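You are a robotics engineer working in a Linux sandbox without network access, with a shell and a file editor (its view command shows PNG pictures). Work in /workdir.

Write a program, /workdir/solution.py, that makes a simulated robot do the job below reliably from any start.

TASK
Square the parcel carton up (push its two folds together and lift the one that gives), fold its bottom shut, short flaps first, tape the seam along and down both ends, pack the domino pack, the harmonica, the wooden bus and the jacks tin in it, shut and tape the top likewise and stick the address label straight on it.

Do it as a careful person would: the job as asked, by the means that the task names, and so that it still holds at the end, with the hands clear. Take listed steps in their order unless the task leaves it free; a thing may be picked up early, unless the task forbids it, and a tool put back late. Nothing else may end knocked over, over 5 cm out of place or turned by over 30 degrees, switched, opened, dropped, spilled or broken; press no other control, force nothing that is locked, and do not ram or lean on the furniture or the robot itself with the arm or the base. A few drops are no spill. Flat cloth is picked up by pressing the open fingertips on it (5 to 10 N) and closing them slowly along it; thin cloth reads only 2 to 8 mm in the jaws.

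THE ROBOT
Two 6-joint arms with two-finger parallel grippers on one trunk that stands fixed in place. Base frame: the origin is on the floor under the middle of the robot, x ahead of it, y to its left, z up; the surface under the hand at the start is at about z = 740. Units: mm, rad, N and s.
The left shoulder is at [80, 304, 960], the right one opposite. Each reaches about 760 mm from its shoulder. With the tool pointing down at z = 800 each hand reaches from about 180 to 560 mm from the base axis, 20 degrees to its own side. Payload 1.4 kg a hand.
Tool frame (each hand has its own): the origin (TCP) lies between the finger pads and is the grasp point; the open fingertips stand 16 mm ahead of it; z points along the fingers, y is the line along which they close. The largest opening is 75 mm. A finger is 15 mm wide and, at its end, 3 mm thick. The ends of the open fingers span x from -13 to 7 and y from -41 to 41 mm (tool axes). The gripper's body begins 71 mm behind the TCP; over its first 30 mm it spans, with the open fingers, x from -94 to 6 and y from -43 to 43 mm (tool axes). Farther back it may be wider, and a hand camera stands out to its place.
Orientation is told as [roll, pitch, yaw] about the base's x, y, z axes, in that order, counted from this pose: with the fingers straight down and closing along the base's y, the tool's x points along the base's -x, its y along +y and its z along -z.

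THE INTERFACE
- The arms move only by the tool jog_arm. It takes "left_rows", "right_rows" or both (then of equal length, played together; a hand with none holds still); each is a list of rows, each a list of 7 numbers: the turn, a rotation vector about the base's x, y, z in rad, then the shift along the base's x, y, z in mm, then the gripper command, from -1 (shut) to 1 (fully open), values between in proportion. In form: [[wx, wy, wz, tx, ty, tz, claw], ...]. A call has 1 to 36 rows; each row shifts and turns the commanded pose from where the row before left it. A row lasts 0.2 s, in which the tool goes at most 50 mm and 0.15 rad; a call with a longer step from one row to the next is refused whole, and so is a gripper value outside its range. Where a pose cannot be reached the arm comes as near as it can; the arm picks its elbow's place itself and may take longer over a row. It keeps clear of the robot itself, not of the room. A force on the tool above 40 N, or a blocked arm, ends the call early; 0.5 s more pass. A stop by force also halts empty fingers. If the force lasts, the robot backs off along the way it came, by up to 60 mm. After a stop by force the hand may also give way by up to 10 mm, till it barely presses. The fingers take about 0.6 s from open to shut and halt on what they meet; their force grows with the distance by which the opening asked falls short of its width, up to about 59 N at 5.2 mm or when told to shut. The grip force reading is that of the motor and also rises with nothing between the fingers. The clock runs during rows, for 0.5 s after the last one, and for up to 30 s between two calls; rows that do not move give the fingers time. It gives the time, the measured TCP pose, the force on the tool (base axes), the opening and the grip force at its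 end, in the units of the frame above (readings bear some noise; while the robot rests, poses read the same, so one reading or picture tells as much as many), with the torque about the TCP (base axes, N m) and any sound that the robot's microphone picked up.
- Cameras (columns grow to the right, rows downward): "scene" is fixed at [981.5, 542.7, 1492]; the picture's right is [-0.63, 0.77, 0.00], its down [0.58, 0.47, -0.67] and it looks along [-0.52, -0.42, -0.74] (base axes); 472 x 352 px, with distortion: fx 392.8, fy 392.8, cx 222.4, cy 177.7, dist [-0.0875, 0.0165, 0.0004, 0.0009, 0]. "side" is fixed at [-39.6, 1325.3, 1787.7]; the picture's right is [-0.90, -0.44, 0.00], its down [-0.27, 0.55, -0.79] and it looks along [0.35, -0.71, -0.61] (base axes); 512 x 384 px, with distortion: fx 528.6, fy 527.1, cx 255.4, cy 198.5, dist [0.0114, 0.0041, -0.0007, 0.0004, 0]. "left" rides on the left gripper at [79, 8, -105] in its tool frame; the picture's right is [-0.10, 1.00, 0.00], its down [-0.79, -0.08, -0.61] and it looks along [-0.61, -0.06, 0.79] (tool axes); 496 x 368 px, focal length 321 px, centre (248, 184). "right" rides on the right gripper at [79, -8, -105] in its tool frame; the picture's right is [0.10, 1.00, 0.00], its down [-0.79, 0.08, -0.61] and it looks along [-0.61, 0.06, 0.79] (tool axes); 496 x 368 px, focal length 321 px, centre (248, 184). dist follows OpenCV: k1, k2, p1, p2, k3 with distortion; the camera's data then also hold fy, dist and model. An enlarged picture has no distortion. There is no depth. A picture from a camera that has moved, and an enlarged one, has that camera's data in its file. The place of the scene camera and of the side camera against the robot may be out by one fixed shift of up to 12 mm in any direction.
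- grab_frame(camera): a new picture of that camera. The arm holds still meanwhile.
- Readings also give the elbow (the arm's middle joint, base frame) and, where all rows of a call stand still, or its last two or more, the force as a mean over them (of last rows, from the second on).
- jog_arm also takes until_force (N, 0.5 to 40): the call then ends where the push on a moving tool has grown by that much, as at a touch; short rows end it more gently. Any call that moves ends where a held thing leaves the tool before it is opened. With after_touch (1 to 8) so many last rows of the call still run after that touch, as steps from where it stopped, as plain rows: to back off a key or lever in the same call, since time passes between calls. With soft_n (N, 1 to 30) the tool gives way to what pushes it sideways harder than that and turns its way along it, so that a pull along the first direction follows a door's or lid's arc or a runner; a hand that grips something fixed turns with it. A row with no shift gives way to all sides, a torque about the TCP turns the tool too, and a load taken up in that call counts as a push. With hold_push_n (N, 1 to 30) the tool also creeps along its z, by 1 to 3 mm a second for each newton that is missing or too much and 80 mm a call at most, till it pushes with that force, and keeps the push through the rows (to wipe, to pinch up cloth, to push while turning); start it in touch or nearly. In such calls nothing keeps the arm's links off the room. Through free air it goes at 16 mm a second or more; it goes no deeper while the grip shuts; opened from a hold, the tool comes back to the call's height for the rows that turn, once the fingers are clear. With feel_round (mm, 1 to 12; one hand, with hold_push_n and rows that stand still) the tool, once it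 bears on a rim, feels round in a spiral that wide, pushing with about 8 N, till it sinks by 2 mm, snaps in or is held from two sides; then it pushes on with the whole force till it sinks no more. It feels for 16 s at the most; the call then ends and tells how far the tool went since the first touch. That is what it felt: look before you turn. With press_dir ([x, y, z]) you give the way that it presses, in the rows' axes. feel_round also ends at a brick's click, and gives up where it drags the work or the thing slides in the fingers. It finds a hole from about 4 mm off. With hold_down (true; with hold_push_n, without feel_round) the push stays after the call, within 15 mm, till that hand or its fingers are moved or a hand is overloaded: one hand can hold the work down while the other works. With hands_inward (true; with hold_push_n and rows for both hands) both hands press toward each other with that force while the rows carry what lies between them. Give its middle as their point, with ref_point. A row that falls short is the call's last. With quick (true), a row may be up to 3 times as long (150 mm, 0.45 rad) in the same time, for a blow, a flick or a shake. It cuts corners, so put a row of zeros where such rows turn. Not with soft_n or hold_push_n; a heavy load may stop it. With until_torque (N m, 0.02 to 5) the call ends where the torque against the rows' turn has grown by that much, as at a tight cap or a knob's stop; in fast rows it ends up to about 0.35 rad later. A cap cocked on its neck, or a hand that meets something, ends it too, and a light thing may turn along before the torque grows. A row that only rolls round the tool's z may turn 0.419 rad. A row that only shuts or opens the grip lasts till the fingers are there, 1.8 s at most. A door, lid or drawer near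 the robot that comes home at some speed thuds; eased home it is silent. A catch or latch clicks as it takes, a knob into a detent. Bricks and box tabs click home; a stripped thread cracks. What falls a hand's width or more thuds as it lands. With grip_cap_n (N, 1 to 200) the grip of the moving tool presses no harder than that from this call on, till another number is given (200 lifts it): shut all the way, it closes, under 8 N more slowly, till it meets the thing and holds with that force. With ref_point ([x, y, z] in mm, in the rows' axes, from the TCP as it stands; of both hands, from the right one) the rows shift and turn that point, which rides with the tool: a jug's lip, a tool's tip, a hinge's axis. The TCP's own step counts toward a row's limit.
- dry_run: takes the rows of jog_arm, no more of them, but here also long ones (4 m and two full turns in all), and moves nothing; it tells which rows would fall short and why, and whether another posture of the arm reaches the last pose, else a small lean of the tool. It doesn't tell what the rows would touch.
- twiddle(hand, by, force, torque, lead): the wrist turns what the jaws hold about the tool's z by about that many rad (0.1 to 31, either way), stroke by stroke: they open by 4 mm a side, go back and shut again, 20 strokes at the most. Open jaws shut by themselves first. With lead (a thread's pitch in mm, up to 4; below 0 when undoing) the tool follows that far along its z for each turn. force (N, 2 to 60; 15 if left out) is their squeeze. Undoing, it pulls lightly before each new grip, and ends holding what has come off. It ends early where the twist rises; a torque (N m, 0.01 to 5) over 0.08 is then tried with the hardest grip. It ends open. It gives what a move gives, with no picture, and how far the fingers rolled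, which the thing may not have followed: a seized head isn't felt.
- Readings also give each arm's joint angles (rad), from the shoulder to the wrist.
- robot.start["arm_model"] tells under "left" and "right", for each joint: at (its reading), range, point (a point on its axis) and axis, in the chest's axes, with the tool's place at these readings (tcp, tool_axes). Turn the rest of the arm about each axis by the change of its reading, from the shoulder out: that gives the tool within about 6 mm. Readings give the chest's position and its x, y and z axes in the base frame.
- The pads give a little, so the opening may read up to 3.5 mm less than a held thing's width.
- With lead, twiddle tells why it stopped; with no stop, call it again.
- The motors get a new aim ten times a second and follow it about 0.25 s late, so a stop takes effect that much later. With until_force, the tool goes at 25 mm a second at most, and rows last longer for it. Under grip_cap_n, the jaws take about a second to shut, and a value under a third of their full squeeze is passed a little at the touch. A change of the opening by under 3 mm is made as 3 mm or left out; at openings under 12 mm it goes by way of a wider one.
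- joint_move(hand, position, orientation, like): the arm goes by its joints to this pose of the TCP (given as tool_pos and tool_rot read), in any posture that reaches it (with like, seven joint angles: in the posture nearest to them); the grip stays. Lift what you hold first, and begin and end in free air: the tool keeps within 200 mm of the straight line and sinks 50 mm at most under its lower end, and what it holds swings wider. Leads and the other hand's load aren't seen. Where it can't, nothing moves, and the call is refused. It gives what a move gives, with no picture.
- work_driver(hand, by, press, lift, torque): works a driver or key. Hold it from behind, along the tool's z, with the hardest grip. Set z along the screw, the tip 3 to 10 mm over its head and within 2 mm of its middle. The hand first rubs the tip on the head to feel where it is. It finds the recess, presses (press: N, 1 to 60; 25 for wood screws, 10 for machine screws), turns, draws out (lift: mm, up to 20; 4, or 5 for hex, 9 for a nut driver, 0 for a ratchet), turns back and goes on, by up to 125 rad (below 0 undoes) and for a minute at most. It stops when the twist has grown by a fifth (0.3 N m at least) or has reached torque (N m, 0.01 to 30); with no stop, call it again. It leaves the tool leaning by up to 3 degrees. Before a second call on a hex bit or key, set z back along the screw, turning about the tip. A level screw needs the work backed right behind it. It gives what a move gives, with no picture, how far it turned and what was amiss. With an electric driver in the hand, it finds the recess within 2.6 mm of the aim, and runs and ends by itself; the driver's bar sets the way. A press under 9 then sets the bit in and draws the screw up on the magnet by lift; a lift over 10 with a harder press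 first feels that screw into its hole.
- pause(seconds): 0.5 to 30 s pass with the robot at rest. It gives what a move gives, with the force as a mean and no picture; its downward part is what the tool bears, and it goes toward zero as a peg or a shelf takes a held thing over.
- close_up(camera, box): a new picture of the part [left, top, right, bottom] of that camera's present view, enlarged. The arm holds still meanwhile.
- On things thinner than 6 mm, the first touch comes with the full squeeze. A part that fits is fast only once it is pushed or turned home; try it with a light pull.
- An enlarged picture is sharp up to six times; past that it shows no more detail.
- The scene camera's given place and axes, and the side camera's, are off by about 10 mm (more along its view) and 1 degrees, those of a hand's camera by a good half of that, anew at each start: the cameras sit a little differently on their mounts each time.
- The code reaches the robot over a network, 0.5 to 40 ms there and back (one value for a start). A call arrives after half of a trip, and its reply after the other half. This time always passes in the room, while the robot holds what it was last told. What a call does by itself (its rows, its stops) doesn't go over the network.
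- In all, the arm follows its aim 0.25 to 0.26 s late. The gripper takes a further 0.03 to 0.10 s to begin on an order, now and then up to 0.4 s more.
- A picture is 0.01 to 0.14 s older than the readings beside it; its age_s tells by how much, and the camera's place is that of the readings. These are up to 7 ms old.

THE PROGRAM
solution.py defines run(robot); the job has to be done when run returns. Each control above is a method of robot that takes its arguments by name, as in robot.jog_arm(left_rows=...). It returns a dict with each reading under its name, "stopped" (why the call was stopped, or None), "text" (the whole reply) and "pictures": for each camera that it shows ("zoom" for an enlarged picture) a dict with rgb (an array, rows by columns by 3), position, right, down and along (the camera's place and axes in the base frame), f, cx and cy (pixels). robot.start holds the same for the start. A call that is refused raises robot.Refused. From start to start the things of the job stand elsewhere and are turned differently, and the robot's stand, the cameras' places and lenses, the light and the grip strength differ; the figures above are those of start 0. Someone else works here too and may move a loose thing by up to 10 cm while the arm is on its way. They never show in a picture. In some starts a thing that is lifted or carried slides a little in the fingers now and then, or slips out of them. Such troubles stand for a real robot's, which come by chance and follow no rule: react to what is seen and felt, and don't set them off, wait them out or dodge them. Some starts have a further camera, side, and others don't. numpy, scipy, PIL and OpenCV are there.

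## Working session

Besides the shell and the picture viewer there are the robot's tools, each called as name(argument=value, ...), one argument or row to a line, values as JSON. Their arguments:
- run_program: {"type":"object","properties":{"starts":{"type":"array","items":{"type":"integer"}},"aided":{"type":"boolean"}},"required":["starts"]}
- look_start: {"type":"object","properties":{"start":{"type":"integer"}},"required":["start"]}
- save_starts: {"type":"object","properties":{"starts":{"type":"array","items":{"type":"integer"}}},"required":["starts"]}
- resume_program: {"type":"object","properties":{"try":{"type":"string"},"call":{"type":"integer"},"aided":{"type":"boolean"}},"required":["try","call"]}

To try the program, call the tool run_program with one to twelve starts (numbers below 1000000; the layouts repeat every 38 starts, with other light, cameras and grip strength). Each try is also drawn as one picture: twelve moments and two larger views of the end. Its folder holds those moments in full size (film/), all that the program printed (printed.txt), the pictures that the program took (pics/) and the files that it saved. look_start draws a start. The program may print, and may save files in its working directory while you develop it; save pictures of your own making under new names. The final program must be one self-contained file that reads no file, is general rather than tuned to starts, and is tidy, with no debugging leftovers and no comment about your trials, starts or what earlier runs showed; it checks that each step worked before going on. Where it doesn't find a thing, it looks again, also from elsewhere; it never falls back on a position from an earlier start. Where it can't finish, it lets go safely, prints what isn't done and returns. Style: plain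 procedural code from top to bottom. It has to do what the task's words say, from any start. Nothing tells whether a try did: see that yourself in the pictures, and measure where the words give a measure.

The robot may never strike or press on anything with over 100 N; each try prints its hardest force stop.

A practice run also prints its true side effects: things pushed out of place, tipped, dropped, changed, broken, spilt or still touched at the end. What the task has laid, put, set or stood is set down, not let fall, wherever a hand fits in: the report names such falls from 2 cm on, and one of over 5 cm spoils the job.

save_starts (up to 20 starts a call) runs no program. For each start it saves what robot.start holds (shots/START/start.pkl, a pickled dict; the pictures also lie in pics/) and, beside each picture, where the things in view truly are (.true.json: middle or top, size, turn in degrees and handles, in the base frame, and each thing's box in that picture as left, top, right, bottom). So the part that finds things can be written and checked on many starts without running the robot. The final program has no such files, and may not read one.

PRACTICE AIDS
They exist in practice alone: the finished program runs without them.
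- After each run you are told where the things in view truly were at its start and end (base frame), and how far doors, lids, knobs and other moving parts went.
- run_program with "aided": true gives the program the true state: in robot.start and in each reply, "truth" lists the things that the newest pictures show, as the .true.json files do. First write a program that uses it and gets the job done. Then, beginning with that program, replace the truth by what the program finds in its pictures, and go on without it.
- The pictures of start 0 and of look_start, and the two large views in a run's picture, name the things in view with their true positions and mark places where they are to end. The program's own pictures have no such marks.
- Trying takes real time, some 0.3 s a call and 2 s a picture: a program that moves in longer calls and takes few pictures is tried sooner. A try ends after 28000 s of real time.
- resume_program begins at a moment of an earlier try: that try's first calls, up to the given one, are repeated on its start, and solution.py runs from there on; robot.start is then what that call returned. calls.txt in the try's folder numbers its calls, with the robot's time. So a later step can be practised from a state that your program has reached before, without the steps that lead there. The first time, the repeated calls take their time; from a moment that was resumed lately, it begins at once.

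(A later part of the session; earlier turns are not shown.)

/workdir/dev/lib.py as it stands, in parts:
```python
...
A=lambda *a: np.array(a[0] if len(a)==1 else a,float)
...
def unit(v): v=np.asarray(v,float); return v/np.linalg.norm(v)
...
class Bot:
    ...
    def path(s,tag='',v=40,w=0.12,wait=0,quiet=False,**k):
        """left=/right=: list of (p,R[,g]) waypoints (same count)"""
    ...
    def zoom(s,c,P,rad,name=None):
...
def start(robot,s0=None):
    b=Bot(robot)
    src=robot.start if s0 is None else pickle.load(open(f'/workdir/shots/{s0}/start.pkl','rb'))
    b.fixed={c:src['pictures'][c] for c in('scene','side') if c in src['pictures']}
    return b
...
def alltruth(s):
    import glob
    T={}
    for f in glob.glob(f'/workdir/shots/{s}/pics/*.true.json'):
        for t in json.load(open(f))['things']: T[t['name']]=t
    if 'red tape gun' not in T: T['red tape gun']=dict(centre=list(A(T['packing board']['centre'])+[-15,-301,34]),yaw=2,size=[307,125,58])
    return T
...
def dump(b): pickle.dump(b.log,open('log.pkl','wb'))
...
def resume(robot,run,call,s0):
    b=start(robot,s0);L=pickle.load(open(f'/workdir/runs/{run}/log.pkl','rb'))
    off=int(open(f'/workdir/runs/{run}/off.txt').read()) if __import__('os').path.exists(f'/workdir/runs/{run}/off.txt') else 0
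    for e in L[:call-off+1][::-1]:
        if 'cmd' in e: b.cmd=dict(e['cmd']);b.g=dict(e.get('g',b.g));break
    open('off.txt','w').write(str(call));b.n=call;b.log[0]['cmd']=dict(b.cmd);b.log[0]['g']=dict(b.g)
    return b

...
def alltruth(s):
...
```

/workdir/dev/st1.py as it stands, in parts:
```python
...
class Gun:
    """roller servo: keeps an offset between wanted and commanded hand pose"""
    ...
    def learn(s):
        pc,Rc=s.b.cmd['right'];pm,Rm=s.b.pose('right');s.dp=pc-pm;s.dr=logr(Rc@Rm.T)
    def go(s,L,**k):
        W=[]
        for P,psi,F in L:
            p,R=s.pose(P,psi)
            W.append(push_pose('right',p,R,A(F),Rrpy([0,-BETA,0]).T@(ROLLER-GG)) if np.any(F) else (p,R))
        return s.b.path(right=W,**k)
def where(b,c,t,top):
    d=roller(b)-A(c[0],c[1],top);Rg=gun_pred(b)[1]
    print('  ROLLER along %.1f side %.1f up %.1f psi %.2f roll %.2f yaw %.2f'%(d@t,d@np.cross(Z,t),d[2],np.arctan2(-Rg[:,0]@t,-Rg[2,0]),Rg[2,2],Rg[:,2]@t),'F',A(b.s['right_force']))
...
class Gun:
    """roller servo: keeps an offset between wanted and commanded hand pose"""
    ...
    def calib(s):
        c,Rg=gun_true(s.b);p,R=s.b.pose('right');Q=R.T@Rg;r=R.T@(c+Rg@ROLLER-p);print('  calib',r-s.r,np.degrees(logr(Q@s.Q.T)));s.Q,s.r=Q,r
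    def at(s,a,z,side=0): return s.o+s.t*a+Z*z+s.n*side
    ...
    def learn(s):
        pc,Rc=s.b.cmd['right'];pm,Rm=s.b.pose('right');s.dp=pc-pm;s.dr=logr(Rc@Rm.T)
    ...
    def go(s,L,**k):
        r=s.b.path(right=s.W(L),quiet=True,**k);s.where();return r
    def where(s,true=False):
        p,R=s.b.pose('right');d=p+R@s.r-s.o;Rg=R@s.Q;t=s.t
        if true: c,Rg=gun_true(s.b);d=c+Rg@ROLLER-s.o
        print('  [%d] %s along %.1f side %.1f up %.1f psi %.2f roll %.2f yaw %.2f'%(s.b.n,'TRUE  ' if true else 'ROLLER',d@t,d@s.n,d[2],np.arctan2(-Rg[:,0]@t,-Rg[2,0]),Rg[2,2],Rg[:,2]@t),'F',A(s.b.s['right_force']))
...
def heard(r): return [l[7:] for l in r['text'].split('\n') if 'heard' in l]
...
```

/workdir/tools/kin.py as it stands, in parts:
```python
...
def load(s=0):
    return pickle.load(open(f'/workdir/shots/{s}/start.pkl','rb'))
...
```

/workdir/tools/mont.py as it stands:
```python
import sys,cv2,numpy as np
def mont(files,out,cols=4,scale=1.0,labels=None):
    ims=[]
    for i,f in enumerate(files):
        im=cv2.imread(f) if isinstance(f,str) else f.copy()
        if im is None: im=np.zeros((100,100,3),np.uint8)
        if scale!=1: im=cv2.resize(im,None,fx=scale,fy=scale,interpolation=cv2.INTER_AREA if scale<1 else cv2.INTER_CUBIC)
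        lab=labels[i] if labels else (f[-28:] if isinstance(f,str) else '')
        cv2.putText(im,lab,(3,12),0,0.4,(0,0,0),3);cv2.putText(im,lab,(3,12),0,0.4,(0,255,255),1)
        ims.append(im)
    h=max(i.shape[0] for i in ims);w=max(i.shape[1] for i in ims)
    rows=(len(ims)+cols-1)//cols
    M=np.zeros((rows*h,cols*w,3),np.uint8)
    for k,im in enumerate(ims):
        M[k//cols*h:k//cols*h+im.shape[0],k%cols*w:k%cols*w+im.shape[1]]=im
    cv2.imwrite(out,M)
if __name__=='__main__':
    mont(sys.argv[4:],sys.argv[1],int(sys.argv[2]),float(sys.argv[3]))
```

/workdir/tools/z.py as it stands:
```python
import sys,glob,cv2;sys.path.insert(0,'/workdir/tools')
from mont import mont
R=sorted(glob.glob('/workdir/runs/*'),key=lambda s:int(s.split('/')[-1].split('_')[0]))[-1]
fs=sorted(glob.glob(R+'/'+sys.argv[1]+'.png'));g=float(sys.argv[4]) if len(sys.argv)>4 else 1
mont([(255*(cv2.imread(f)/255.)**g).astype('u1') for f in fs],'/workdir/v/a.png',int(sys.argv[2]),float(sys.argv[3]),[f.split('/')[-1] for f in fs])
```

resume_program(
  try="077_start30",
  call=367,
  aided=true,
)

```text
start 30: the program ran to its end; ended at 546 s after 44 calls; force stops 0; side effects: none; picture: runs/078_start30/film.png
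truly, at the start (base frame, mm): parcel carton middle [455.0, 105.0, 751.0], turned -90.0 degrees; domino pack middle [321.0, 433.0, 763.0], turned -67.0 degrees; parcel carton inside top [415.0, 105.0, 827.0], turned -90.0 degrees; harmonica middle [335.0, 315.0, 759.0], turned -93.0 degrees; wooden bus middle [419.0, -409.0, 764.0], turned 57.0 degrees; jacks tin middle [406.0, 328.0, 763.0], turned -79.0 degrees; address label middle [523.0, 340.0, 824.0], turned -90.0 degrees; parcel carton back bottom flap middle [371.0, -45.0, 760.0], turned to 0.0 degrees (shut 90.0, open 0.0); parcel carton right bottom flap middle [375.0, -80.0, 753.0], turned to -0.0 degrees (shut 90.0, open 0.0); parcel carton front bottom flap middle [371.0, 105.0, 751.0], turned to 0.0 degrees (shut 90.0, open 0.0); parcel carton back wall middle [455.0, -45.0, 760.0], turned to 178.0 degrees (shut 90.0, open 0.0); parcel carton left bottom flap middle [375.0, 140.0, 757.0], turned to 0.0 degrees (shut 90.0, open 0.0); parcel carton right wall middle [455.0, -80.0, 753.0], turned to 2.0 degrees (shut 90.0, open 0.0); packing board middle [455.0, 30.0, 744.0], turned -90.0 degrees; parcel carton left wall middle [455.0, 140.0, 757.0], turned to 2.0 degrees (shut 90.0, open 0.0); parcel carton back top flap middle [539.0, -45.0, 760.0], turned to 0.0 degrees (shut 90.0, open 0.0)
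truly, at the end (base frame, mm): parcel carton middle [382.0, -18.0, 796.0], turned 12.0 degrees; address label middle [523.0, 340.0, 824.0], turned -90.0 degrees; red tape gun middle [447.0, -275.0, 778.0], turned 3.0 degrees; parcel carton back top flap middle [409.0, -131.0, 842.0], turned to 90.4 degrees (shut 90.0, open 0.0); parcel carton back wall middle [417.0, -168.0, 796.0], turned to 91.3 degrees (shut 90.0, open 0.0); parcel carton left top flap middle [327.0, -108.0, 837.0], turned to 91.1 degrees (shut 90.0, open 0.0); parcel carton left wall middle [290.0, -116.0, 796.0], turned to 88.7 degrees (shut 90.0, open 0.0); parcel carton right top flap middle [471.0, -78.0, 837.0], turned to 92.3 degrees (shut 90.0, open 0.0); parcel carton front top flap middle [390.0, -56.0, 842.0], turned to 90.4 degrees (shut 90.0, open 0.0); parcel carton right wall middle [509.0, -70.0, 796.0], turned to 88.7 degrees (shut 90.0, open 0.0); label feeder middle [556.0, 340.0, 786.0], turned -90.0 degrees; packing board middle [455.0, 30.0, 744.0], turned -90.0 degrees; teal painting shirt middle [431.0, 629.0, 772.0], its own corners (two of the hem, then the upper outer ends) [[346.0, 615.0, 742.0], [423.0, 633.0, 741.0], [479.0, 531.0, 741.0], [374.0, 703.0, 741.0]], the middle of its top edge [521.0, 602.0, 742.0], 20% lying open
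truly, parts that move: parcel carton back bottom flap turns from 90 (shut) to 0 (open) degrees: 0 at the start, 0 to 0 on the way, 0 at the end; parcel carton right bottom flap turns from 90 (shut) to 0 (open) degrees: -0 at the start, -0 to 89.7 on the way, 89.7 at the end; parcel carton front bottom flap turns from 90 (shut) to 0 (open) degrees: 0 at the start, 0 to 0 on the way, 0 at the end; parcel carton back wall turns from 90 (shut) to 0 (open) degrees: 178 at the start, 91.3 to 178 on the way, 91.3 at the end; parcel carton left bottom flap turns from 90 (shut) to 0 (open) degrees: 0 at the start, 0 to 89.8 on the way, 89.7 at the end; parcel carton right wall turns from 90 (shut) to 0 (open) degrees: 2 at the start, 2 to 88.7 on the way, 88.7 at the end; parcel carton left wall turns from 90 (shut) to 0 (open) degrees: 2 at the start, 2 to 88.7 on the way, 88.7 at the end; parcel carton back top flap turns from 90 (shut) to 0 (open) degrees: 0 at the start, 0 to 90.4 on the way, 90.4 at the end
  CARTON [398.5 -93.  796.3] u [-98. -21.  -0.] w [ -0.  -0. 100.] th 88.7 e1 Kt=52 ft=52 lb=90 lt=88 rt=92
  CARTON [398.5 -93.  796.3] u [-98. -21.  -0.] w [ -0.  -0. 100.] th 88.7 e1 Kt=52 ft=52 lb=90 lt=88 rt=92
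[375] t=482.7      l [ 319.3 -110.   854.9] err [ 27.  -41.6  33. ] [-11.3  -7.2   1.8] F [-0.1 -0.3 17.8] w 74.7 0.0
  CARTON [398.5 -92.9 796.4] u [-98. -21.   0.] w [ -0.   0. 100.] th 88.7 e1 Kt=90 ft=89 lt=90 rt=92
  calib [ 9.3 -2.7  9.5] [-0.   2.3 -1.3]
  [384] ROLLER along -139.3 side -1.0 up 24.1 psi 0.45 roll 0.00 yaw -0.00 F [-3.7  0.2 -4. ]
  calib [ 0.5 -1.7  1. ] [-0.5 -0.1  0.2]
  [386] ROLLER along -142.5 side -0.4 up -37.8 psi 0.26 roll -0.00 yaw -0.01 F [-2.1  0.7 -3.5]
  calib [-2.   4.9 -0.4] [ 0.2  0.1 -1.5]
  [388] ROLLER along -140.2 side -0.2 up -47.3 psi 0.25 roll -0.00 yaw -0.00 F [ 4.6 -0.1 -3.4]
  [389] TRUE   along -136.7 side -2.0 up -51.7 psi 0.24 roll -0.01 yaw 0.01 F [ 4.6 -0.1 -3.4]
  [390] ROLLER along -121.4 side -1.3 up -44.0 psi 0.24 roll -0.00 yaw 0.00 F [ 9.2  1.1 -4.3]
['rip, snap, rip']
  [391] ROLLER along -74.9 side 7.4 up 5.4 psi 0.63 roll 0.02 yaw 0.04 F [2.2 0.4 2.8]
['rip, rip, rip']
  CARTON [398.5 -92.9 796.4] u [-98. -21.   0.] w [ -0.   0. 100.] th 88.7 e1 Kt=90 ft=90 lt=91 rt=92
  [397] ROLLER along 105.6 side 6.6 up 4.6 psi 0.85 roll 0.01 yaw 0.04 F [0.2 0.5 1. ]
['rip, rip, rip, rip, rip']
  [398] ROLLER along 117.7 side 6.9 up -33.7 psi 0.90 roll 0.00 yaw 0.03 F [-1.1 -4.4  4.7]
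['rip']
  [399] ROLLER along 119.2 side 5.0 up -39.5 psi 0.64 roll 0.02 yaw 0.01 F [-5.1 -0.3 -3.7]
['snap']
  [400] ROLLER along 140.7 side 3.1 up 49.7 psi 0.79 roll 0.01 yaw 0.01 F [-1.5  0.5 -5. ]
[]
  CARTON [399.5 -93.  796.4] u [-98. -21.  -0.] w [ -0.  -0. 100.] th 88.7 e1 Kt=90 ft=90 lt=91 rt=92
  GUN [447.0, -275.0, 778.0] 3.0 0 [[355.0, -298.0, 778.0]]
CALL 409
```

```bash
cd /workdir; python tools/z.py 'z*' 2 1.0; ls runs/078_start30 runs/078_start30/film
```

```text
runs/078_start30:
calls.txt
film
film.png
log.pkl
off.txt
pics
printed.txt
solution.py
z.pkl
z.png
z2.pkl
z2.png

runs/078_start30/film:
00_411s.png
01_434s.png
02_458s.png
03_473s.png
04_477s.png
05_483s.png
06_483s.png
07_505s.png
08_532s.png
09_534s.png
10_546s.png
11_546s.png
```

View /workdir/v/a.png

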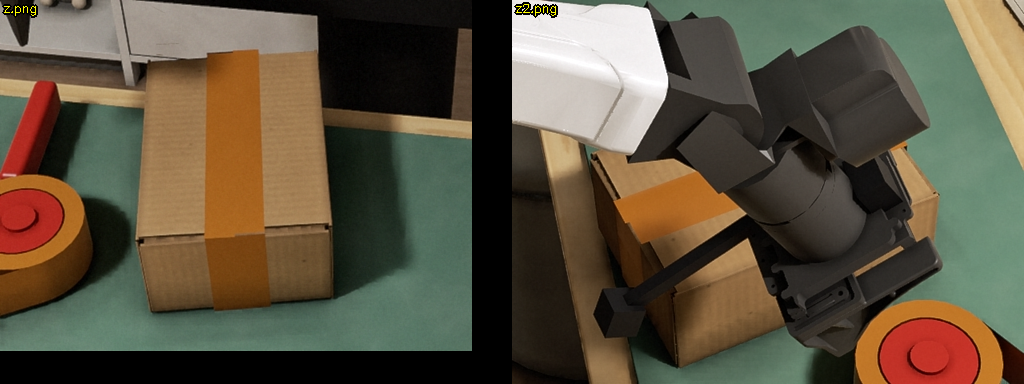

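```bash
cd /workdir; grep -h heard runs/06[4-9]_start30/printed.txt | cut -c1-120 | head -20; sed -n 376,392p runs/078_start30/calls.txt; cat > solution.py <<'E'
import sys;sys.path.insert(0,'/workdir/dev')
from st1 import *
def run(robot):
    b=resume(robot,'078_start30',388,30)
    c=A(398.5,-92.9,796.4);t=unit([-98,-21,0]);top=c[2]+47.3
    G=Gun(b,c,t,top);G.calib();G.learn();G.where()
    print(heard(G.go([(-125,-42,.25,6,0)],v=4,wait=3)));G.where(1)
    for i,w in enumerate([(-125,-30,.27,6,0),(-125,-20,.3,6,0),(-125,-10,.34,6,0),(-125,0,.38,6,0),(-121,8,.5,4,-4),(-112,11.5,.6,0,-7),(-95,11.5,.62,0,-7),(-75,11.5,.65,0,-7)]):
        print(w,heard(G.go([w],v=5)));G.where(1)
        b.zoom('scene',G.at(-113,-10),55,'z%d'%i)
    dump(b)
E
```

```text
    ! heard: rip
     ['heard: rip, rip']
     ['heard: rip, rip']
     ['heard: rip, rip']
     ['heard: rip']
     ['heard: rip']
     ['heard: snap, rip, snap']
     ['heard: rip']
     ['heard: rip']
     ['heard: snap']
376 482.7 s grab_frame
377 482.8 s grab_frame
378 484.9 s jog_arm
379 486.4 s jog_arm
380 488.3 s jog_arm
381 489.6 s jog_arm
382 493.3 s jog_arm
383 493.4 s grab_frame
384 494.1 s jog_arm
385 494.1 s grab_frame
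386 495.0 s jog_arm
387 495.0 s grab_frame
388 495.7 s jog_arm
389 495.7 s grab_frame
390 498.5 s jog_arm
391 505.2 s jog_arm
392 505.2 s grab_frame
```

resume_program(
  try="078_start30",
  call=388,
  aided=true,
)

```text
start 30: the program ran to its end; ended at 510 s after 27 calls; force stops 0; side effects: parcel back top is still touched; parcel front top is still touched; parcel gun is still touched; picture: runs/079_start30/film.png
truly, at the start (base frame, mm): parcel carton middle [455.0, 105.0, 751.0], turned -90.0 degrees; domino pack middle [321.0, 433.0, 763.0], turned -67.0 degrees; parcel carton inside top [415.0, 105.0, 827.0], turned -90.0 degrees; harmonica middle [335.0, 315.0, 759.0], turned -93.0 degrees; wooden bus middle [419.0, -409.0, 764.0], turned 57.0 degrees; jacks tin middle [406.0, 328.0, 763.0], turned -79.0 degrees; address label middle [523.0, 340.0, 824.0], turned -90.0 degrees; parcel carton back bottom flap middle [371.0, -45.0, 760.0], turned to 0.0 degrees (shut 90.0, open 0.0); parcel carton right bottom flap middle [375.0, -80.0, 753.0], turned to -0.0 degrees (shut 90.0, open 0.0); parcel carton front bottom flap middle [371.0, 105.0, 751.0], turned to 0.0 degrees (shut 90.0, open 0.0); parcel carton back wall middle [455.0, -45.0, 760.0], turned to 178.0 degrees (shut 90.0, open 0.0); parcel carton left bottom flap middle [375.0, 140.0, 757.0], turned to 0.0 degrees (shut 90.0, open 0.0); parcel carton right wall middle [455.0, -80.0, 753.0], turned to 2.0 degrees (shut 90.0, open 0.0); packing board middle [455.0, 30.0, 744.0], turned -90.0 degrees; parcel carton left wall middle [455.0, 140.0, 757.0], turned to 2.0 degrees (shut 90.0, open 0.0); parcel carton back top flap middle [539.0, -45.0, 760.0], turned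 to 0.0 degrees (shut 90.0, open 0.0)
truly, at the end (base frame, mm): parcel carton middle [381.0, -18.0, 796.0], turned 12.0 degrees; jacks tin middle [398.0, -93.0, 798.0], turned -69.0 degrees; address label middle [523.0, 340.0, 824.0], turned -90.0 degrees; parcel carton left wall middle [289.0, -116.0, 796.0], turned to 88.7 degrees (shut 90.0, open 0.0); red tape gun middle [424.0, -88.0, 1000.0], turned 10.0 degrees; parcel carton back top flap middle [408.0, -130.0, 842.0], turned to 90.4 degrees (shut 90.0, open 0.0); parcel carton front top flap middle [389.0, -55.0, 842.0], turned to 90.4 degrees (shut 90.0, open 0.0); parcel carton back wall middle [416.0, -168.0, 796.0], turned to 91.3 degrees (shut 90.0, open 0.0); parcel carton front bottom flap middle [389.0, -55.0, 751.0], turned to 90.0 degrees (shut 90.0, open 0.0); parcel carton right top flap middle [470.0, -78.0, 837.0], turned to 92.3 degrees (shut 90.0, open 0.0); parcel carton right bottom flap middle [470.0, -78.0, 754.0], turned to 89.7 degrees (shut 90.0, open 0.0); parcel carton right wall middle [508.0, -70.0, 796.0], turned to 88.7 degrees (shut 90.0, open 0.0); packing board middle [455.0, 30.0, 744.0], turned -90.0 degrees
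truly, parts that move: parcel carton back bottom flap turns from 90 (shut) to 0 (open) degrees: 0 at the start, 0 to 90.1 on the way, 90 at the end; parcel carton right bottom flap turns from 90 (shut) to 0 (open) degrees: -0 at the start, -0 to 89.7 on the way, 89.7 at the end; parcel carton front bottom flap turns from 90 (shut) to 0 (open) degrees: 0 at the start, 0 to 90.1 on the way, 90 at the end; parcel carton back wall turns from 90 (shut) to 0 (open) degrees: 178 at the start, 91.3 to 178 on the way, 91.3 at the end; parcel carton left bottom flap turns from 90 (shut) to 0 (open) degrees: 0 at the start, 0 to 89.8 on the way, 89.7 at the end; parcel carton right wall turns from 90 (shut) to 0 (open) degrees: 2 at the start, 2 to 88.7 on the way, 88.7 at the end; parcel carton left wall turns from 90 (shut) to 0 (open) degrees: 2 at the start, 2 to 88.7 on the way, 88.7 at the end; parcel carton back top flap turns from 90 (shut) to 0 (open) degrees: 0 at the start, 0 to 90.4 on the way, 90.4 at the end
  calib [ 5.4 -3.8 13.4] [-1.   2.7 -1.3]
  [389] ROLLER along -136.7 side -1.3 up -51.7 psi 0.24 roll -0.01 yaw 0.02 F [ 3.9 -0.3 -3.9]
  [390] ROLLER along -117.8 side -0.1 up -43.7 psi 0.23 roll 0.00 yaw 0.00 F [ 8.4  1.1 -5. ]
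['rip']
  [391] TRUE   along -126.5 side 0.8 up -42.0 psi 0.26 roll -0.00 yaw 0.01 F [ 8.4  1.1 -5. ]
  [392] ROLLER along -117.6 side 0.0 up -32.7 psi 0.25 roll 0.00 yaw 0.01 F [ 8.8  1.7 -4.6]
(-125, -30, 0.27, 6, 0) ['rip']
  [393] TRUE   along -124.3 side 0.6 up -31.2 psi 0.27 roll 0.00 yaw -0.00 F [ 8.8  1.7 -4.6]
  [395] ROLLER along -117.7 side 1.2 up -23.2 psi 0.27 roll 0.00 yaw 0.00 F [10.7  1.6 -4.3]
(-125, -20, 0.3, 6, 0) []
  [396] TRUE   along -126.5 side 1.7 up -21.5 psi 0.31 roll -0.00 yaw 0.01 F [10.7  1.6 -4.3]
  [398] ROLLER along -117.8 side 1.6 up -13.4 psi 0.32 roll 0.01 yaw 0.01 F [10.6  0.9 -3.9]
(-125, -10, 0.34, 6, 0) ['rip']
  [399] TRUE   along -124.8 side 2.0 up -10.6 psi 0.35 roll -0.00 yaw 0.02 F [10.6  0.9 -3.9]
  [401] ROLLER along -108.2 side -8.0 up 4.4 psi 0.33 roll -0.03 yaw 0.01 F [6.4 0.5 0.5]
(-125, 0, 0.38, 6, 0) ['rip']
  [402] TRUE   along -114.7 side -9.9 up 8.6 psi 0.35 roll -0.05 yaw 0.03 F [6.4 0.5 0.5]
  [404] ROLLER along -76.4 side -15.7 up 6.3 psi 0.33 roll -0.07 yaw 0.03 F [1.9 0.1 3.3]
(-121, 8, 0.5, 4, -4) []
  [405] TRUE   along -79.4 side -20.6 up 12.0 psi 0.35 roll -0.09 yaw 0.02 F [1.9 0.1 3.3]
  [407] ROLLER along -91.8 side -2.6 up 1.9 psi 0.51 roll -0.02 yaw 0.03 F [0.4 0.7 2.7]
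(-112, 11.5, 0.6, 0, -7) ['rip']
  [408] TRUE   along -93.8 side -7.7 up 11.1 psi 0.53 roll -0.03 yaw 0.03 F [0.4 0.7 2.7]
  [410] ROLLER along -82.1 side 5.3 up 1.7 psi 0.56 roll 0.00 yaw 0.03 F [2.3 0.  1.5]
(-95, 11.5, 0.62, 0, -7) ['rip']
  [411] TRUE   along -83.9 side -0.6 up 10.4 psi 0.57 roll -0.02 yaw 0.03 F [2.3 0.  1.5]
  [413] ROLLER along -65.1 side 5.9 up 1.1 psi 0.60 roll 0.01 yaw 0.04 F [2.2 0.3 2.2]
(-75, 11.5, 0.65, 0, -7) ['rip']
  [414] TRUE   along -67.9 side 1.9 up 11.4 psi 0.63 roll 0.00 yaw 0.02 F [2.2 0.3 2.2]
```

```bash
cd /workdir; python - <<'E'
import json,glob,sys
sys.path.insert(0,'dev')
from lib import *
for f in glob.glob('shots/30/pics/*scene*.true.json'):
    d=json.load(open(f));print(d.keys())
    for t in d['things']:
        if 'label' in t['name'] or 'goal' in t['name'] or 'inside' in t['name'] or 'board' in t['name']: print(t)
import pickle
for s in range(38):
    T=alltruth(s);P=pickle.load(open(f'shots/{s}/start.pkl','rb'));k=P['pictures']['scene']
    B=T['packing board']
    print(s,B['centre'],B['yaw'],'cam',A(k['position'])-[B['centre'][0],B['centre'][1],0],k['rgb'].shape[:2],round(k['f']),'side' in P['pictures'],T.get('address label',{}).get('yaw'),A(T.get('address label',{}).get('centre',[0,0,0]))-B['centre'])
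E
```

```text
dict_keys(['time_s', 'things'])
{'name': 'parcel carton inside', 'top': [415.0, 105.0, 827.0], 'size': [208.0, 138.0], 'yaw': -90.0}
{'name': 'address label', 'centre': [523.0, 340.0, 824.0], 'size': [76.0, 100.0, 0.0], 'yaw': -90.0, 'tilt': 0, 'foot_top_z': [823.0, 825.0], 'box': [335, 208, 374, 248]}
{'name': 'packing board', 'centre': [455.0, 30.0, 744.0], 'size': [920.0, 360.0, 9.0], 'yaw': -90.0, 'tilt': 0, 'foot_top_z': [740.0, 749.0], 'box': [14, 148, 418, 297]}
0 [518.0, 73.0, 744.0] -89.0 cam [ 463.5  469.7 1492. ] (352, 472) 393 True -89.0 [ 64. 311.  80.]
1 [np.float64(412.0), np.float64(78.0), 744] -90 cam [-223.5 -801.9 1894.7] (352, 472) 427 True -90.0 [ 68. 310.  80.]
2 [420.0, -70.0, 744.0] -89.0 cam [ 558.3  241.7 1524.7] (352, 472) 436 True -89.0 [ 65. 311.  80.]
3 [506.0, -6.0, 744.0] -90.0 cam [ -303.7 -1007.4  1707.5] (352, 472) 452 True -90.0 [ 71. 309.  80.]
4 [455.0, 30.0, 744.0] -90.0 cam [ 267.4  670.1 1480.8] (352, 472) 395 True -90.0 [ 68. 310.  80.]
5 [488.0, 37.0, 744.0] -90.0 cam [ 414.6  705.6 1420.1] (352, 472) 365 True -90.0 [ 68. 310.  80.]
6 [511.0, 28.0, 744.0] -89.0 cam [-250.6  718.4 1454.2] (352, 472) 406 True -89.0 [ 64. 310.  80.]
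7 [507.0, 94.0, 744.0] -89.0 cam [-103.7 -693.4 1490.4] (352, 472) 326 True -89.0 [ 65. 311.  80.]
8 [458.0, -68.0, 744.0] -91.0 cam [ -78.5  936.8 1916.1] (352, 472) 452 True -91.0 [ 75. 308.  80.]
9 [499.0, -84.0, 744.0] -91.0 cam [-459.2  447.5 1725.7] (352, 472) 350 True -91.0 [ 72. 309.  80.]
10 [467.0, 84.0, 744.0] -91.0 cam [ 563.4 -120.  1642.7] (352, 472) 431 True -91.0 [ 74. 308.  80.]
11 [455.0, -81.0, 744.0] -90.0 cam [ 500.4 -277.6 1654.6] (352, 472) 386 True -90.0 [ 68. 310.  80.]
12 [419.0, 79.0, 744.0] -92.0 cam [  41.5  589.5 1538.1] (352, 472) 385 True -92.0 [ 78. 308.  80.]
13 [505.0, 30.0, 744.0] -90.0 cam [-325.1  578.2 1673.6] (352, 472) 440 True -90.0 [ 68. 310.  80.]
14 [351.0, 45.0, 744.0] -91.0 cam [ 540.9  497.8 1529.8] (352, 472) 426 True -91.0 [ 75. 309.  80.]
15 [508.0, 79.0, 744.0] -90.0 cam [ 400.3  288.1 1646.2] (352, 472) 410 True -90.0 [ 68. 310.  80.]
16 [505.0, -70.0, 744.0] -90.0 cam [-323.6 -532.1 1658.3] (352, 472) 312 True -90.0 [ 68. 310.  80.]
17 [509.0, -33.0, 744.0] -91.0 cam [-319.4 1434.1 1726.5] (352, 472) 452 True -91.0 [ 73. 309.  80.]
18 [405.0, -70.0, 744.0] -90.0 cam [ 659.5   56.4 1575. ] (352, 472) 383 True -90.0 [ 68. 310.  80.]
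19 [456.0, -111.0, 744.0] -89.0 cam [-210.4 -587.1 1624. ] (352, 472) 385 True -89.0 [ 64. 310.  80.]
20 [410.0, 39.0, 744.0] -91.0 cam [ 668.8   43.7 1557.7] (352, 472) 398 True -91.0 [ 73. 309.  80.]
21 [410.0, 84.0, 744.0] -90.0 cam [ 587.1  526.7 1393.2] (352, 472) 423 True -90.0 [ 66. 310.  80.]
22 [460.0, -10.0, 744.0] -90.0 cam [ 846.9  136.5 1848.8] (352, 472) 452 True -90.0 [ 67. 310.  80.]
23 [455.0, -120.0, 744.0] -90.0 cam [  34.7 -623.2 1617.4] (352, 472) 285 True -90.0 [ 68. 310.  80.]
24 [455.0, -70.0, 744.0] -90.0 cam [-117.1  651.8 1682.2] (352, 472) 378 True -90.0 [ 68. 310.  80.]
25 [452.0, -13.0, 744.0] -90.0 cam [-242.9 -608.9 1638.4] (352, 472) 353 True -90.0 [ 68. 310.  80.]
26 [456.0, -20.0, 744.0] -90.0 cam [ 572.8 -605.1 1920.5] (352, 472) 430 True -90.0 [ 68. 310.  80.]
27 [496.0, -107.0, 744.0] -90.0 cam [-185.7 -753.8 1484.5] (352, 472) 354 True -90.0 [ 70. 309.  80.]
28 [505.0, -20.0, 744.0] -90.0 cam [ 657.7  166.3 1499.6] (352, 472) 388 True -90.0 [ 68. 310.  80.]
29 [401.0, -73.0, 744.0] -90.0 cam [-387.  -698.4 1909.3] (352, 472) 452 True -90.0 [ 69. 310.  80.]
30 [455.0, 30.0, 744.0] -90.0 cam [ 648.3   79.8 1552.7] (352, 472) 421 True -90.0 [ 68. 310.  80.]
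31 [405.0, 80.0, 744.0] -90.0 cam [ 507.8  397.9 1575.7] (352, 472) 408 True -90.0 [ 68. 310.  80.]
32 [463.0, 96.0, 744.0] -91.0 cam [ 348.6  662.6 1466.4] (352, 472) 410 True -91.0 [ 73. 309.  80.]
33 [541.0, 23.0, 744.0] -91.0 cam [-186.7 -670.3 1541. ] (352, 472) 307 True -91.0 [ 71. 309.  80.]
34 [516.0, -71.0, 744.0] -90.0 cam [ 402.3  372.2 1631.3] (352, 472) 399 True -90.0 [ 66. 310.  80.]
35 [403.0, -80.0, 744.0] -88.0 cam [ 639.8  -48.4 1619.6] (352, 472) 415 True -88.0 [ 58. 312.  80.]
36 [418.0, -73.0, 744.0] -91.0 cam [ -65.1  776.  1386.9] (352, 472) 392 True -91.0 [ 73. 308.  80.]
37 [np.float64(406.0), np.float64(-9.0), 744] -90 cam [-855.2 1432.9 2327.6] (352, 472) 452 True -91.0 [ 68. 310.  80.]
```

```bash
cd /workdir; python tools/mont.py v/a.png 5 0.42 $(for s in 1 3 6 7 8 9 12 13 16 17 19 22 23 24 25 27 29 33 36 37; do ls shots/$s/pics/*scene.png; done)
```

```text
(no output)
```

View /workdir/v/a.png

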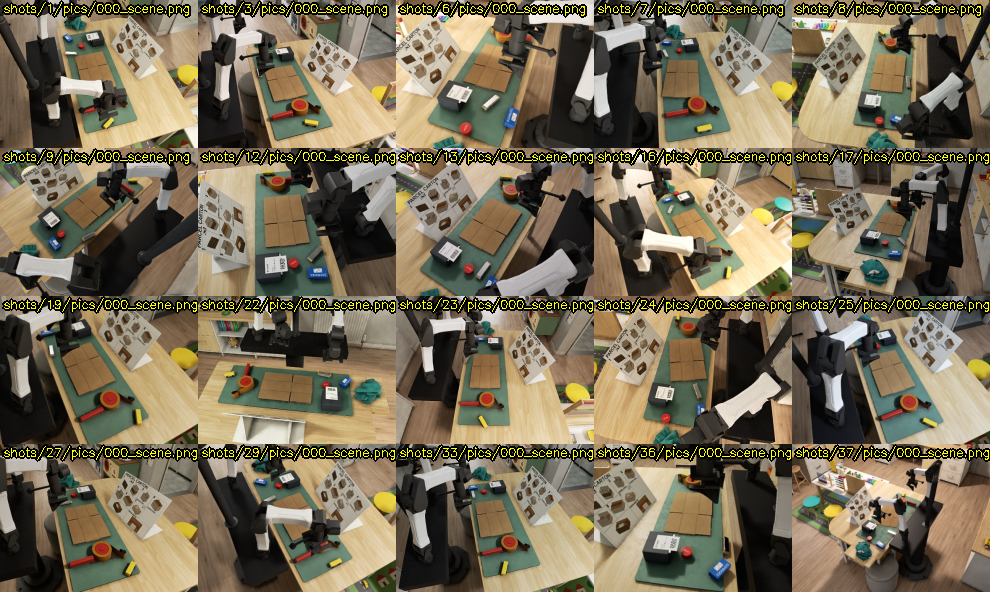

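```bash
cd /workdir; python - <<'E'
import json,glob,sys
sys.path.insert(0,'dev')
from lib import *
for c in ('left','right'):
  for f in glob.glob(f'shots/30/pics/*{c}.true.json'):
    d=json.load(open(f))
    for t in d['things']: print(c,t)
E
python tools/mont.py v/a.png 2 1 shots/30/pics/*left.png shots/30/pics/*right.png
```

```text
left {'name': 'parcel carton', 'centre': [455.0, 105.0, 751.0], 'size': [220.0, 91.0, 4.0], 'yaw': -90.0, 'tilt': 0, 'foot_top_z': [749.0, 752.0], 'box': [90, 149, 219, 202]}
left {'name': 'domino pack', 'centre': [321.0, 433.0, 763.0], 'size': [90.0, 46.0, 28.0], 'yaw': -67.0, 'tilt': 0, 'foot_top_z': [749.0, 777.0], 'box': [329, 8, 432, 99]}
left {'name': 'parcel carton inside', 'top': [415.0, 105.0, 827.0], 'size': [208.0, 138.0], 'yaw': -90.0}
left {'name': 'harmonica', 'centre': [335.0, 315.0, 759.0], 'size': [102.0, 28.0, 20.0], 'yaw': -93.0, 'tilt': 0, 'foot_top_z': [749.0, 769.0], 'box': [224, 67, 316, 105]}
left {'name': 'wooden bus', 'centre': [419.0, -409.0, 764.0], 'size': [80.0, 36.0, 30.0], 'yaw': 57.0, 'tilt': 0, 'foot_top_z': [749.0, 779.0]}
left {'name': 'jacks tin', 'centre': [406.0, 328.0, 763.0], 'size': [52.0, 52.0, 28.0], 'yaw': -79.0, 'tilt': 0, 'foot_top_z': [749.0, 777.0], 'box': [268, 116, 311, 162]}
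left {'name': 'address label', 'centre': [523.0, 340.0, 824.0], 'size': [76.0, 100.0, 0.0], 'yaw': -90.0, 'tilt': 0, 'foot_top_z': [823.0, 825.0], 'box': [278, 207, 327, 264]}
left {'name': 'parcel carton back bottom flap', 'centre': [371.0, -45.0, 760.0], 'handles': [[341.0, -81.0, 760.0]], 'moves': 'turns', 'axis': [0.0, -1.0, 0.0], 'pivot': [409.0, -45.0, 760.0], 'now': 0.0, 'shut_open': [90.0, 0.0], 'box': [0, 120, 91, 186]}
left {'name': 'parcel carton right bottom flap', 'centre': [375.0, -80.0, 753.0], 'handles': [[345.0, -56.0, 753.0]], 'moves': 'turns', 'axis': [0.0, 1.0, -0.03], 'pivot': [413.0, -80.0, 753.0], 'now': -0.0, 'shut_open': [90.0, 0.0]}
left {'name': 'parcel carton front bottom flap', 'centre': [371.0, 105.0, 751.0], 'handles': [[341.0, 141.0, 751.0]], 'moves': 'turns', 'axis': [0.0, 1.0, 0.0], 'pivot': [409.0, 105.0, 751.0], 'now': 0.0, 'shut_open': [90.0, 0.0], 'box': [16, 96, 200, 168]}
left {'name': 'parcel carton back wall', 'centre': [455.0, -45.0, 760.0], 'moves': 'turns', 'axis': [-1.0, 0.0, 0.0], 'pivot': [455.0, -155.0, 758.0], 'now': 178.0, 'shut_open': [90.0, 0.0], 'box': [0, 170, 110, 237]}
left {'name': 'parcel carton left bottom flap', 'centre': [375.0, 140.0, 757.0], 'handles': [[345.0, 116.0, 758.0]], 'moves': 'turns', 'axis': [0.0, -1.0, 0.03], 'pivot': [413.0, 140.0, 757.0], 'now': 0.0, 'shut_open': [90.0, 0.0], 'box': [68, 101, 201, 173]}
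left {'name': 'parcel carton right wall', 'centre': [455.0, -80.0, 753.0], 'moves': 'turns', 'axis': [-1.0, 0.0, 0.0], 'pivot': [455.0, -5.0, 752.0], 'now': 2.0, 'shut_open': [90.0, 0.0]}
left {'name': 'packing board', 'centre': [455.0, 30.0, 744.0], 'size': [920.0, 360.0, 9.0], 'yaw': -90.0, 'tilt': 0, 'foot_top_z': [740.0, 749.0], 'box': [0, 0, 433, 286]}
left {'name': 'parcel carton left wall', 'centre': [455.0, 140.0, 757.0], 'moves': 'turns', 'axis': [-1.0, 0.0, 0.0], 'pivot': [455.0, 65.0, 758.0], 'now': 2.0, 'shut_open': [90.0, 0.0], 'box': [95, 153, 218, 210]}
left {'name': 'parcel carton back top flap', 'centre': [539.0, -45.0, 760.0], 'handles': [[569.0, -45.0, 760.0]], 'moves': 'turns', 'axis': [0.0, 1.0, 0.0], 'pivot': [501.0, -45.0, 760.0], 'now': 0.0, 'shut_open': [90.0, 0.0], 'box': [0, 225, 84, 268]}
right {'name': 'parcel carton', 'centre': [455.0, 105.0, 751.0], 'size': [220.0, 91.0, 4.0], 'yaw': -90.0, 'tilt': 0, 'foot_top_z': [749.0, 752.0]}
right {'name': 'domino pack', 'centre': [321.0, 433.0, 763.0], 'size': [90.0, 46.0, 28.0], 'yaw': -67.0, 'tilt': 0, 'foot_top_z': [749.0, 777.0]}
right {'name': 'parcel carton inside', 'top': [415.0, 105.0, 827.0], 'size': [208.0, 138.0], 'yaw': -90.0}
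right {'name': 'harmonica', 'centre': [335.0, 315.0, 759.0], 'size': [102.0, 28.0, 20.0], 'yaw': -93.0, 'tilt': 0, 'foot_top_z': [749.0, 769.0], 'box': [484, 109, 496, 133]}
right {'name': 'wooden bus', 'centre': [419.0, -409.0, 764.0], 'size': [80.0, 36.0, 30.0], 'yaw': 57.0, 'tilt': 0, 'foot_top_z': [749.0, 779.0]}
right {'name': 'jacks tin', 'centre': [406.0, 328.0, 763.0], 'size': [52.0, 52.0, 28.0], 'yaw': -79.0, 'tilt': 0, 'foot_top_z': [749.0, 777.0], 'box': [482, 158, 496, 195]}
right {'name': 'address label', 'centre': [523.0, 340.0, 824.0], 'size': [76.0, 100.0, 0.0], 'yaw': -90.0, 'tilt': 0, 'foot_top_z': [823.0, 825.0], 'box': [453, 247, 496, 293]}
right {'name': 'parcel carton back bottom flap', 'centre': [371.0, -45.0, 760.0], 'handles': [[341.0, -81.0, 760.0]], 'moves': 'turns', 'axis': [0.0, -1.0, 0.0], 'pivot': [409.0, -45.0, 760.0], 'now': 0.0, 'shut_open': [90.0, 0.0], 'box': [102, 95, 312, 166]}
right {'name': 'parcel carton right bottom flap', 'centre': [375.0, -80.0, 753.0], 'handles': [[345.0, -56.0, 753.0]], 'moves': 'turns', 'axis': [0.0, 1.0, -0.03], 'pivot': [413.0, -80.0, 753.0], 'now': -0.0, 'shut_open': [90.0, 0.0]}
right {'name': 'parcel carton front bottom flap', 'centre': [371.0, 105.0, 751.0], 'handles': [[341.0, 141.0, 751.0]], 'moves': 'turns', 'axis': [0.0, 1.0, 0.0], 'pivot': [409.0, 105.0, 751.0], 'now': 0.0, 'shut_open': [90.0, 0.0], 'box': [251, 100, 444, 163]}
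right {'name': 'parcel carton back wall', 'centre': [455.0, -45.0, 760.0], 'moves': 'turns', 'axis': [-1.0, 0.0, 0.0], 'pivot': [455.0, -155.0, 758.0], 'now': 178.0, 'shut_open': [90.0, 0.0], 'box': [113, 156, 303, 220]}
right {'name': 'parcel carton left bottom flap', 'centre': [375.0, 140.0, 757.0], 'handles': [[345.0, 116.0, 758.0]], 'moves': 'turns', 'axis': [0.0, -1.0, 0.03], 'pivot': [413.0, 140.0, 757.0], 'now': 0.0, 'shut_open': [90.0, 0.0], 'box': [303, 111, 444, 172]}
right {'name': 'parcel carton right wall', 'centre': [455.0, -80.0, 753.0], 'moves': 'turns', 'axis': [-1.0, 0.0, 0.0], 'pivot': [455.0, -5.0, 752.0], 'now': 2.0, 'shut_open': [90.0, 0.0]}
right {'name': 'packing board', 'centre': [455.0, 30.0, 744.0], 'size': [920.0, 360.0, 9.0], 'yaw': -90.0, 'tilt': 0, 'foot_top_z': [740.0, 749.0], 'box': [0, 21, 496, 270]}
right {'name': 'parcel carton left wall', 'centre': [455.0, 140.0, 757.0], 'moves': 'turns', 'axis': [-1.0, 0.0, 0.0], 'pivot': [455.0, 65.0, 758.0], 'now': 2.0, 'shut_open': [90.0, 0.0], 'box': [290, 168, 419, 219]}
right {'name': 'parcel carton back top flap', 'centre': [539.0, -45.0, 760.0], 'handles': [[569.0, -45.0, 760.0]], 'moves': 'turns', 'axis': [0.0, 1.0, 0.0], 'pivot': [501.0, -45.0, 760.0], 'now': 0.0, 'shut_open': [90.0, 0.0], 'box': [146, 215, 287, 254]}
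```

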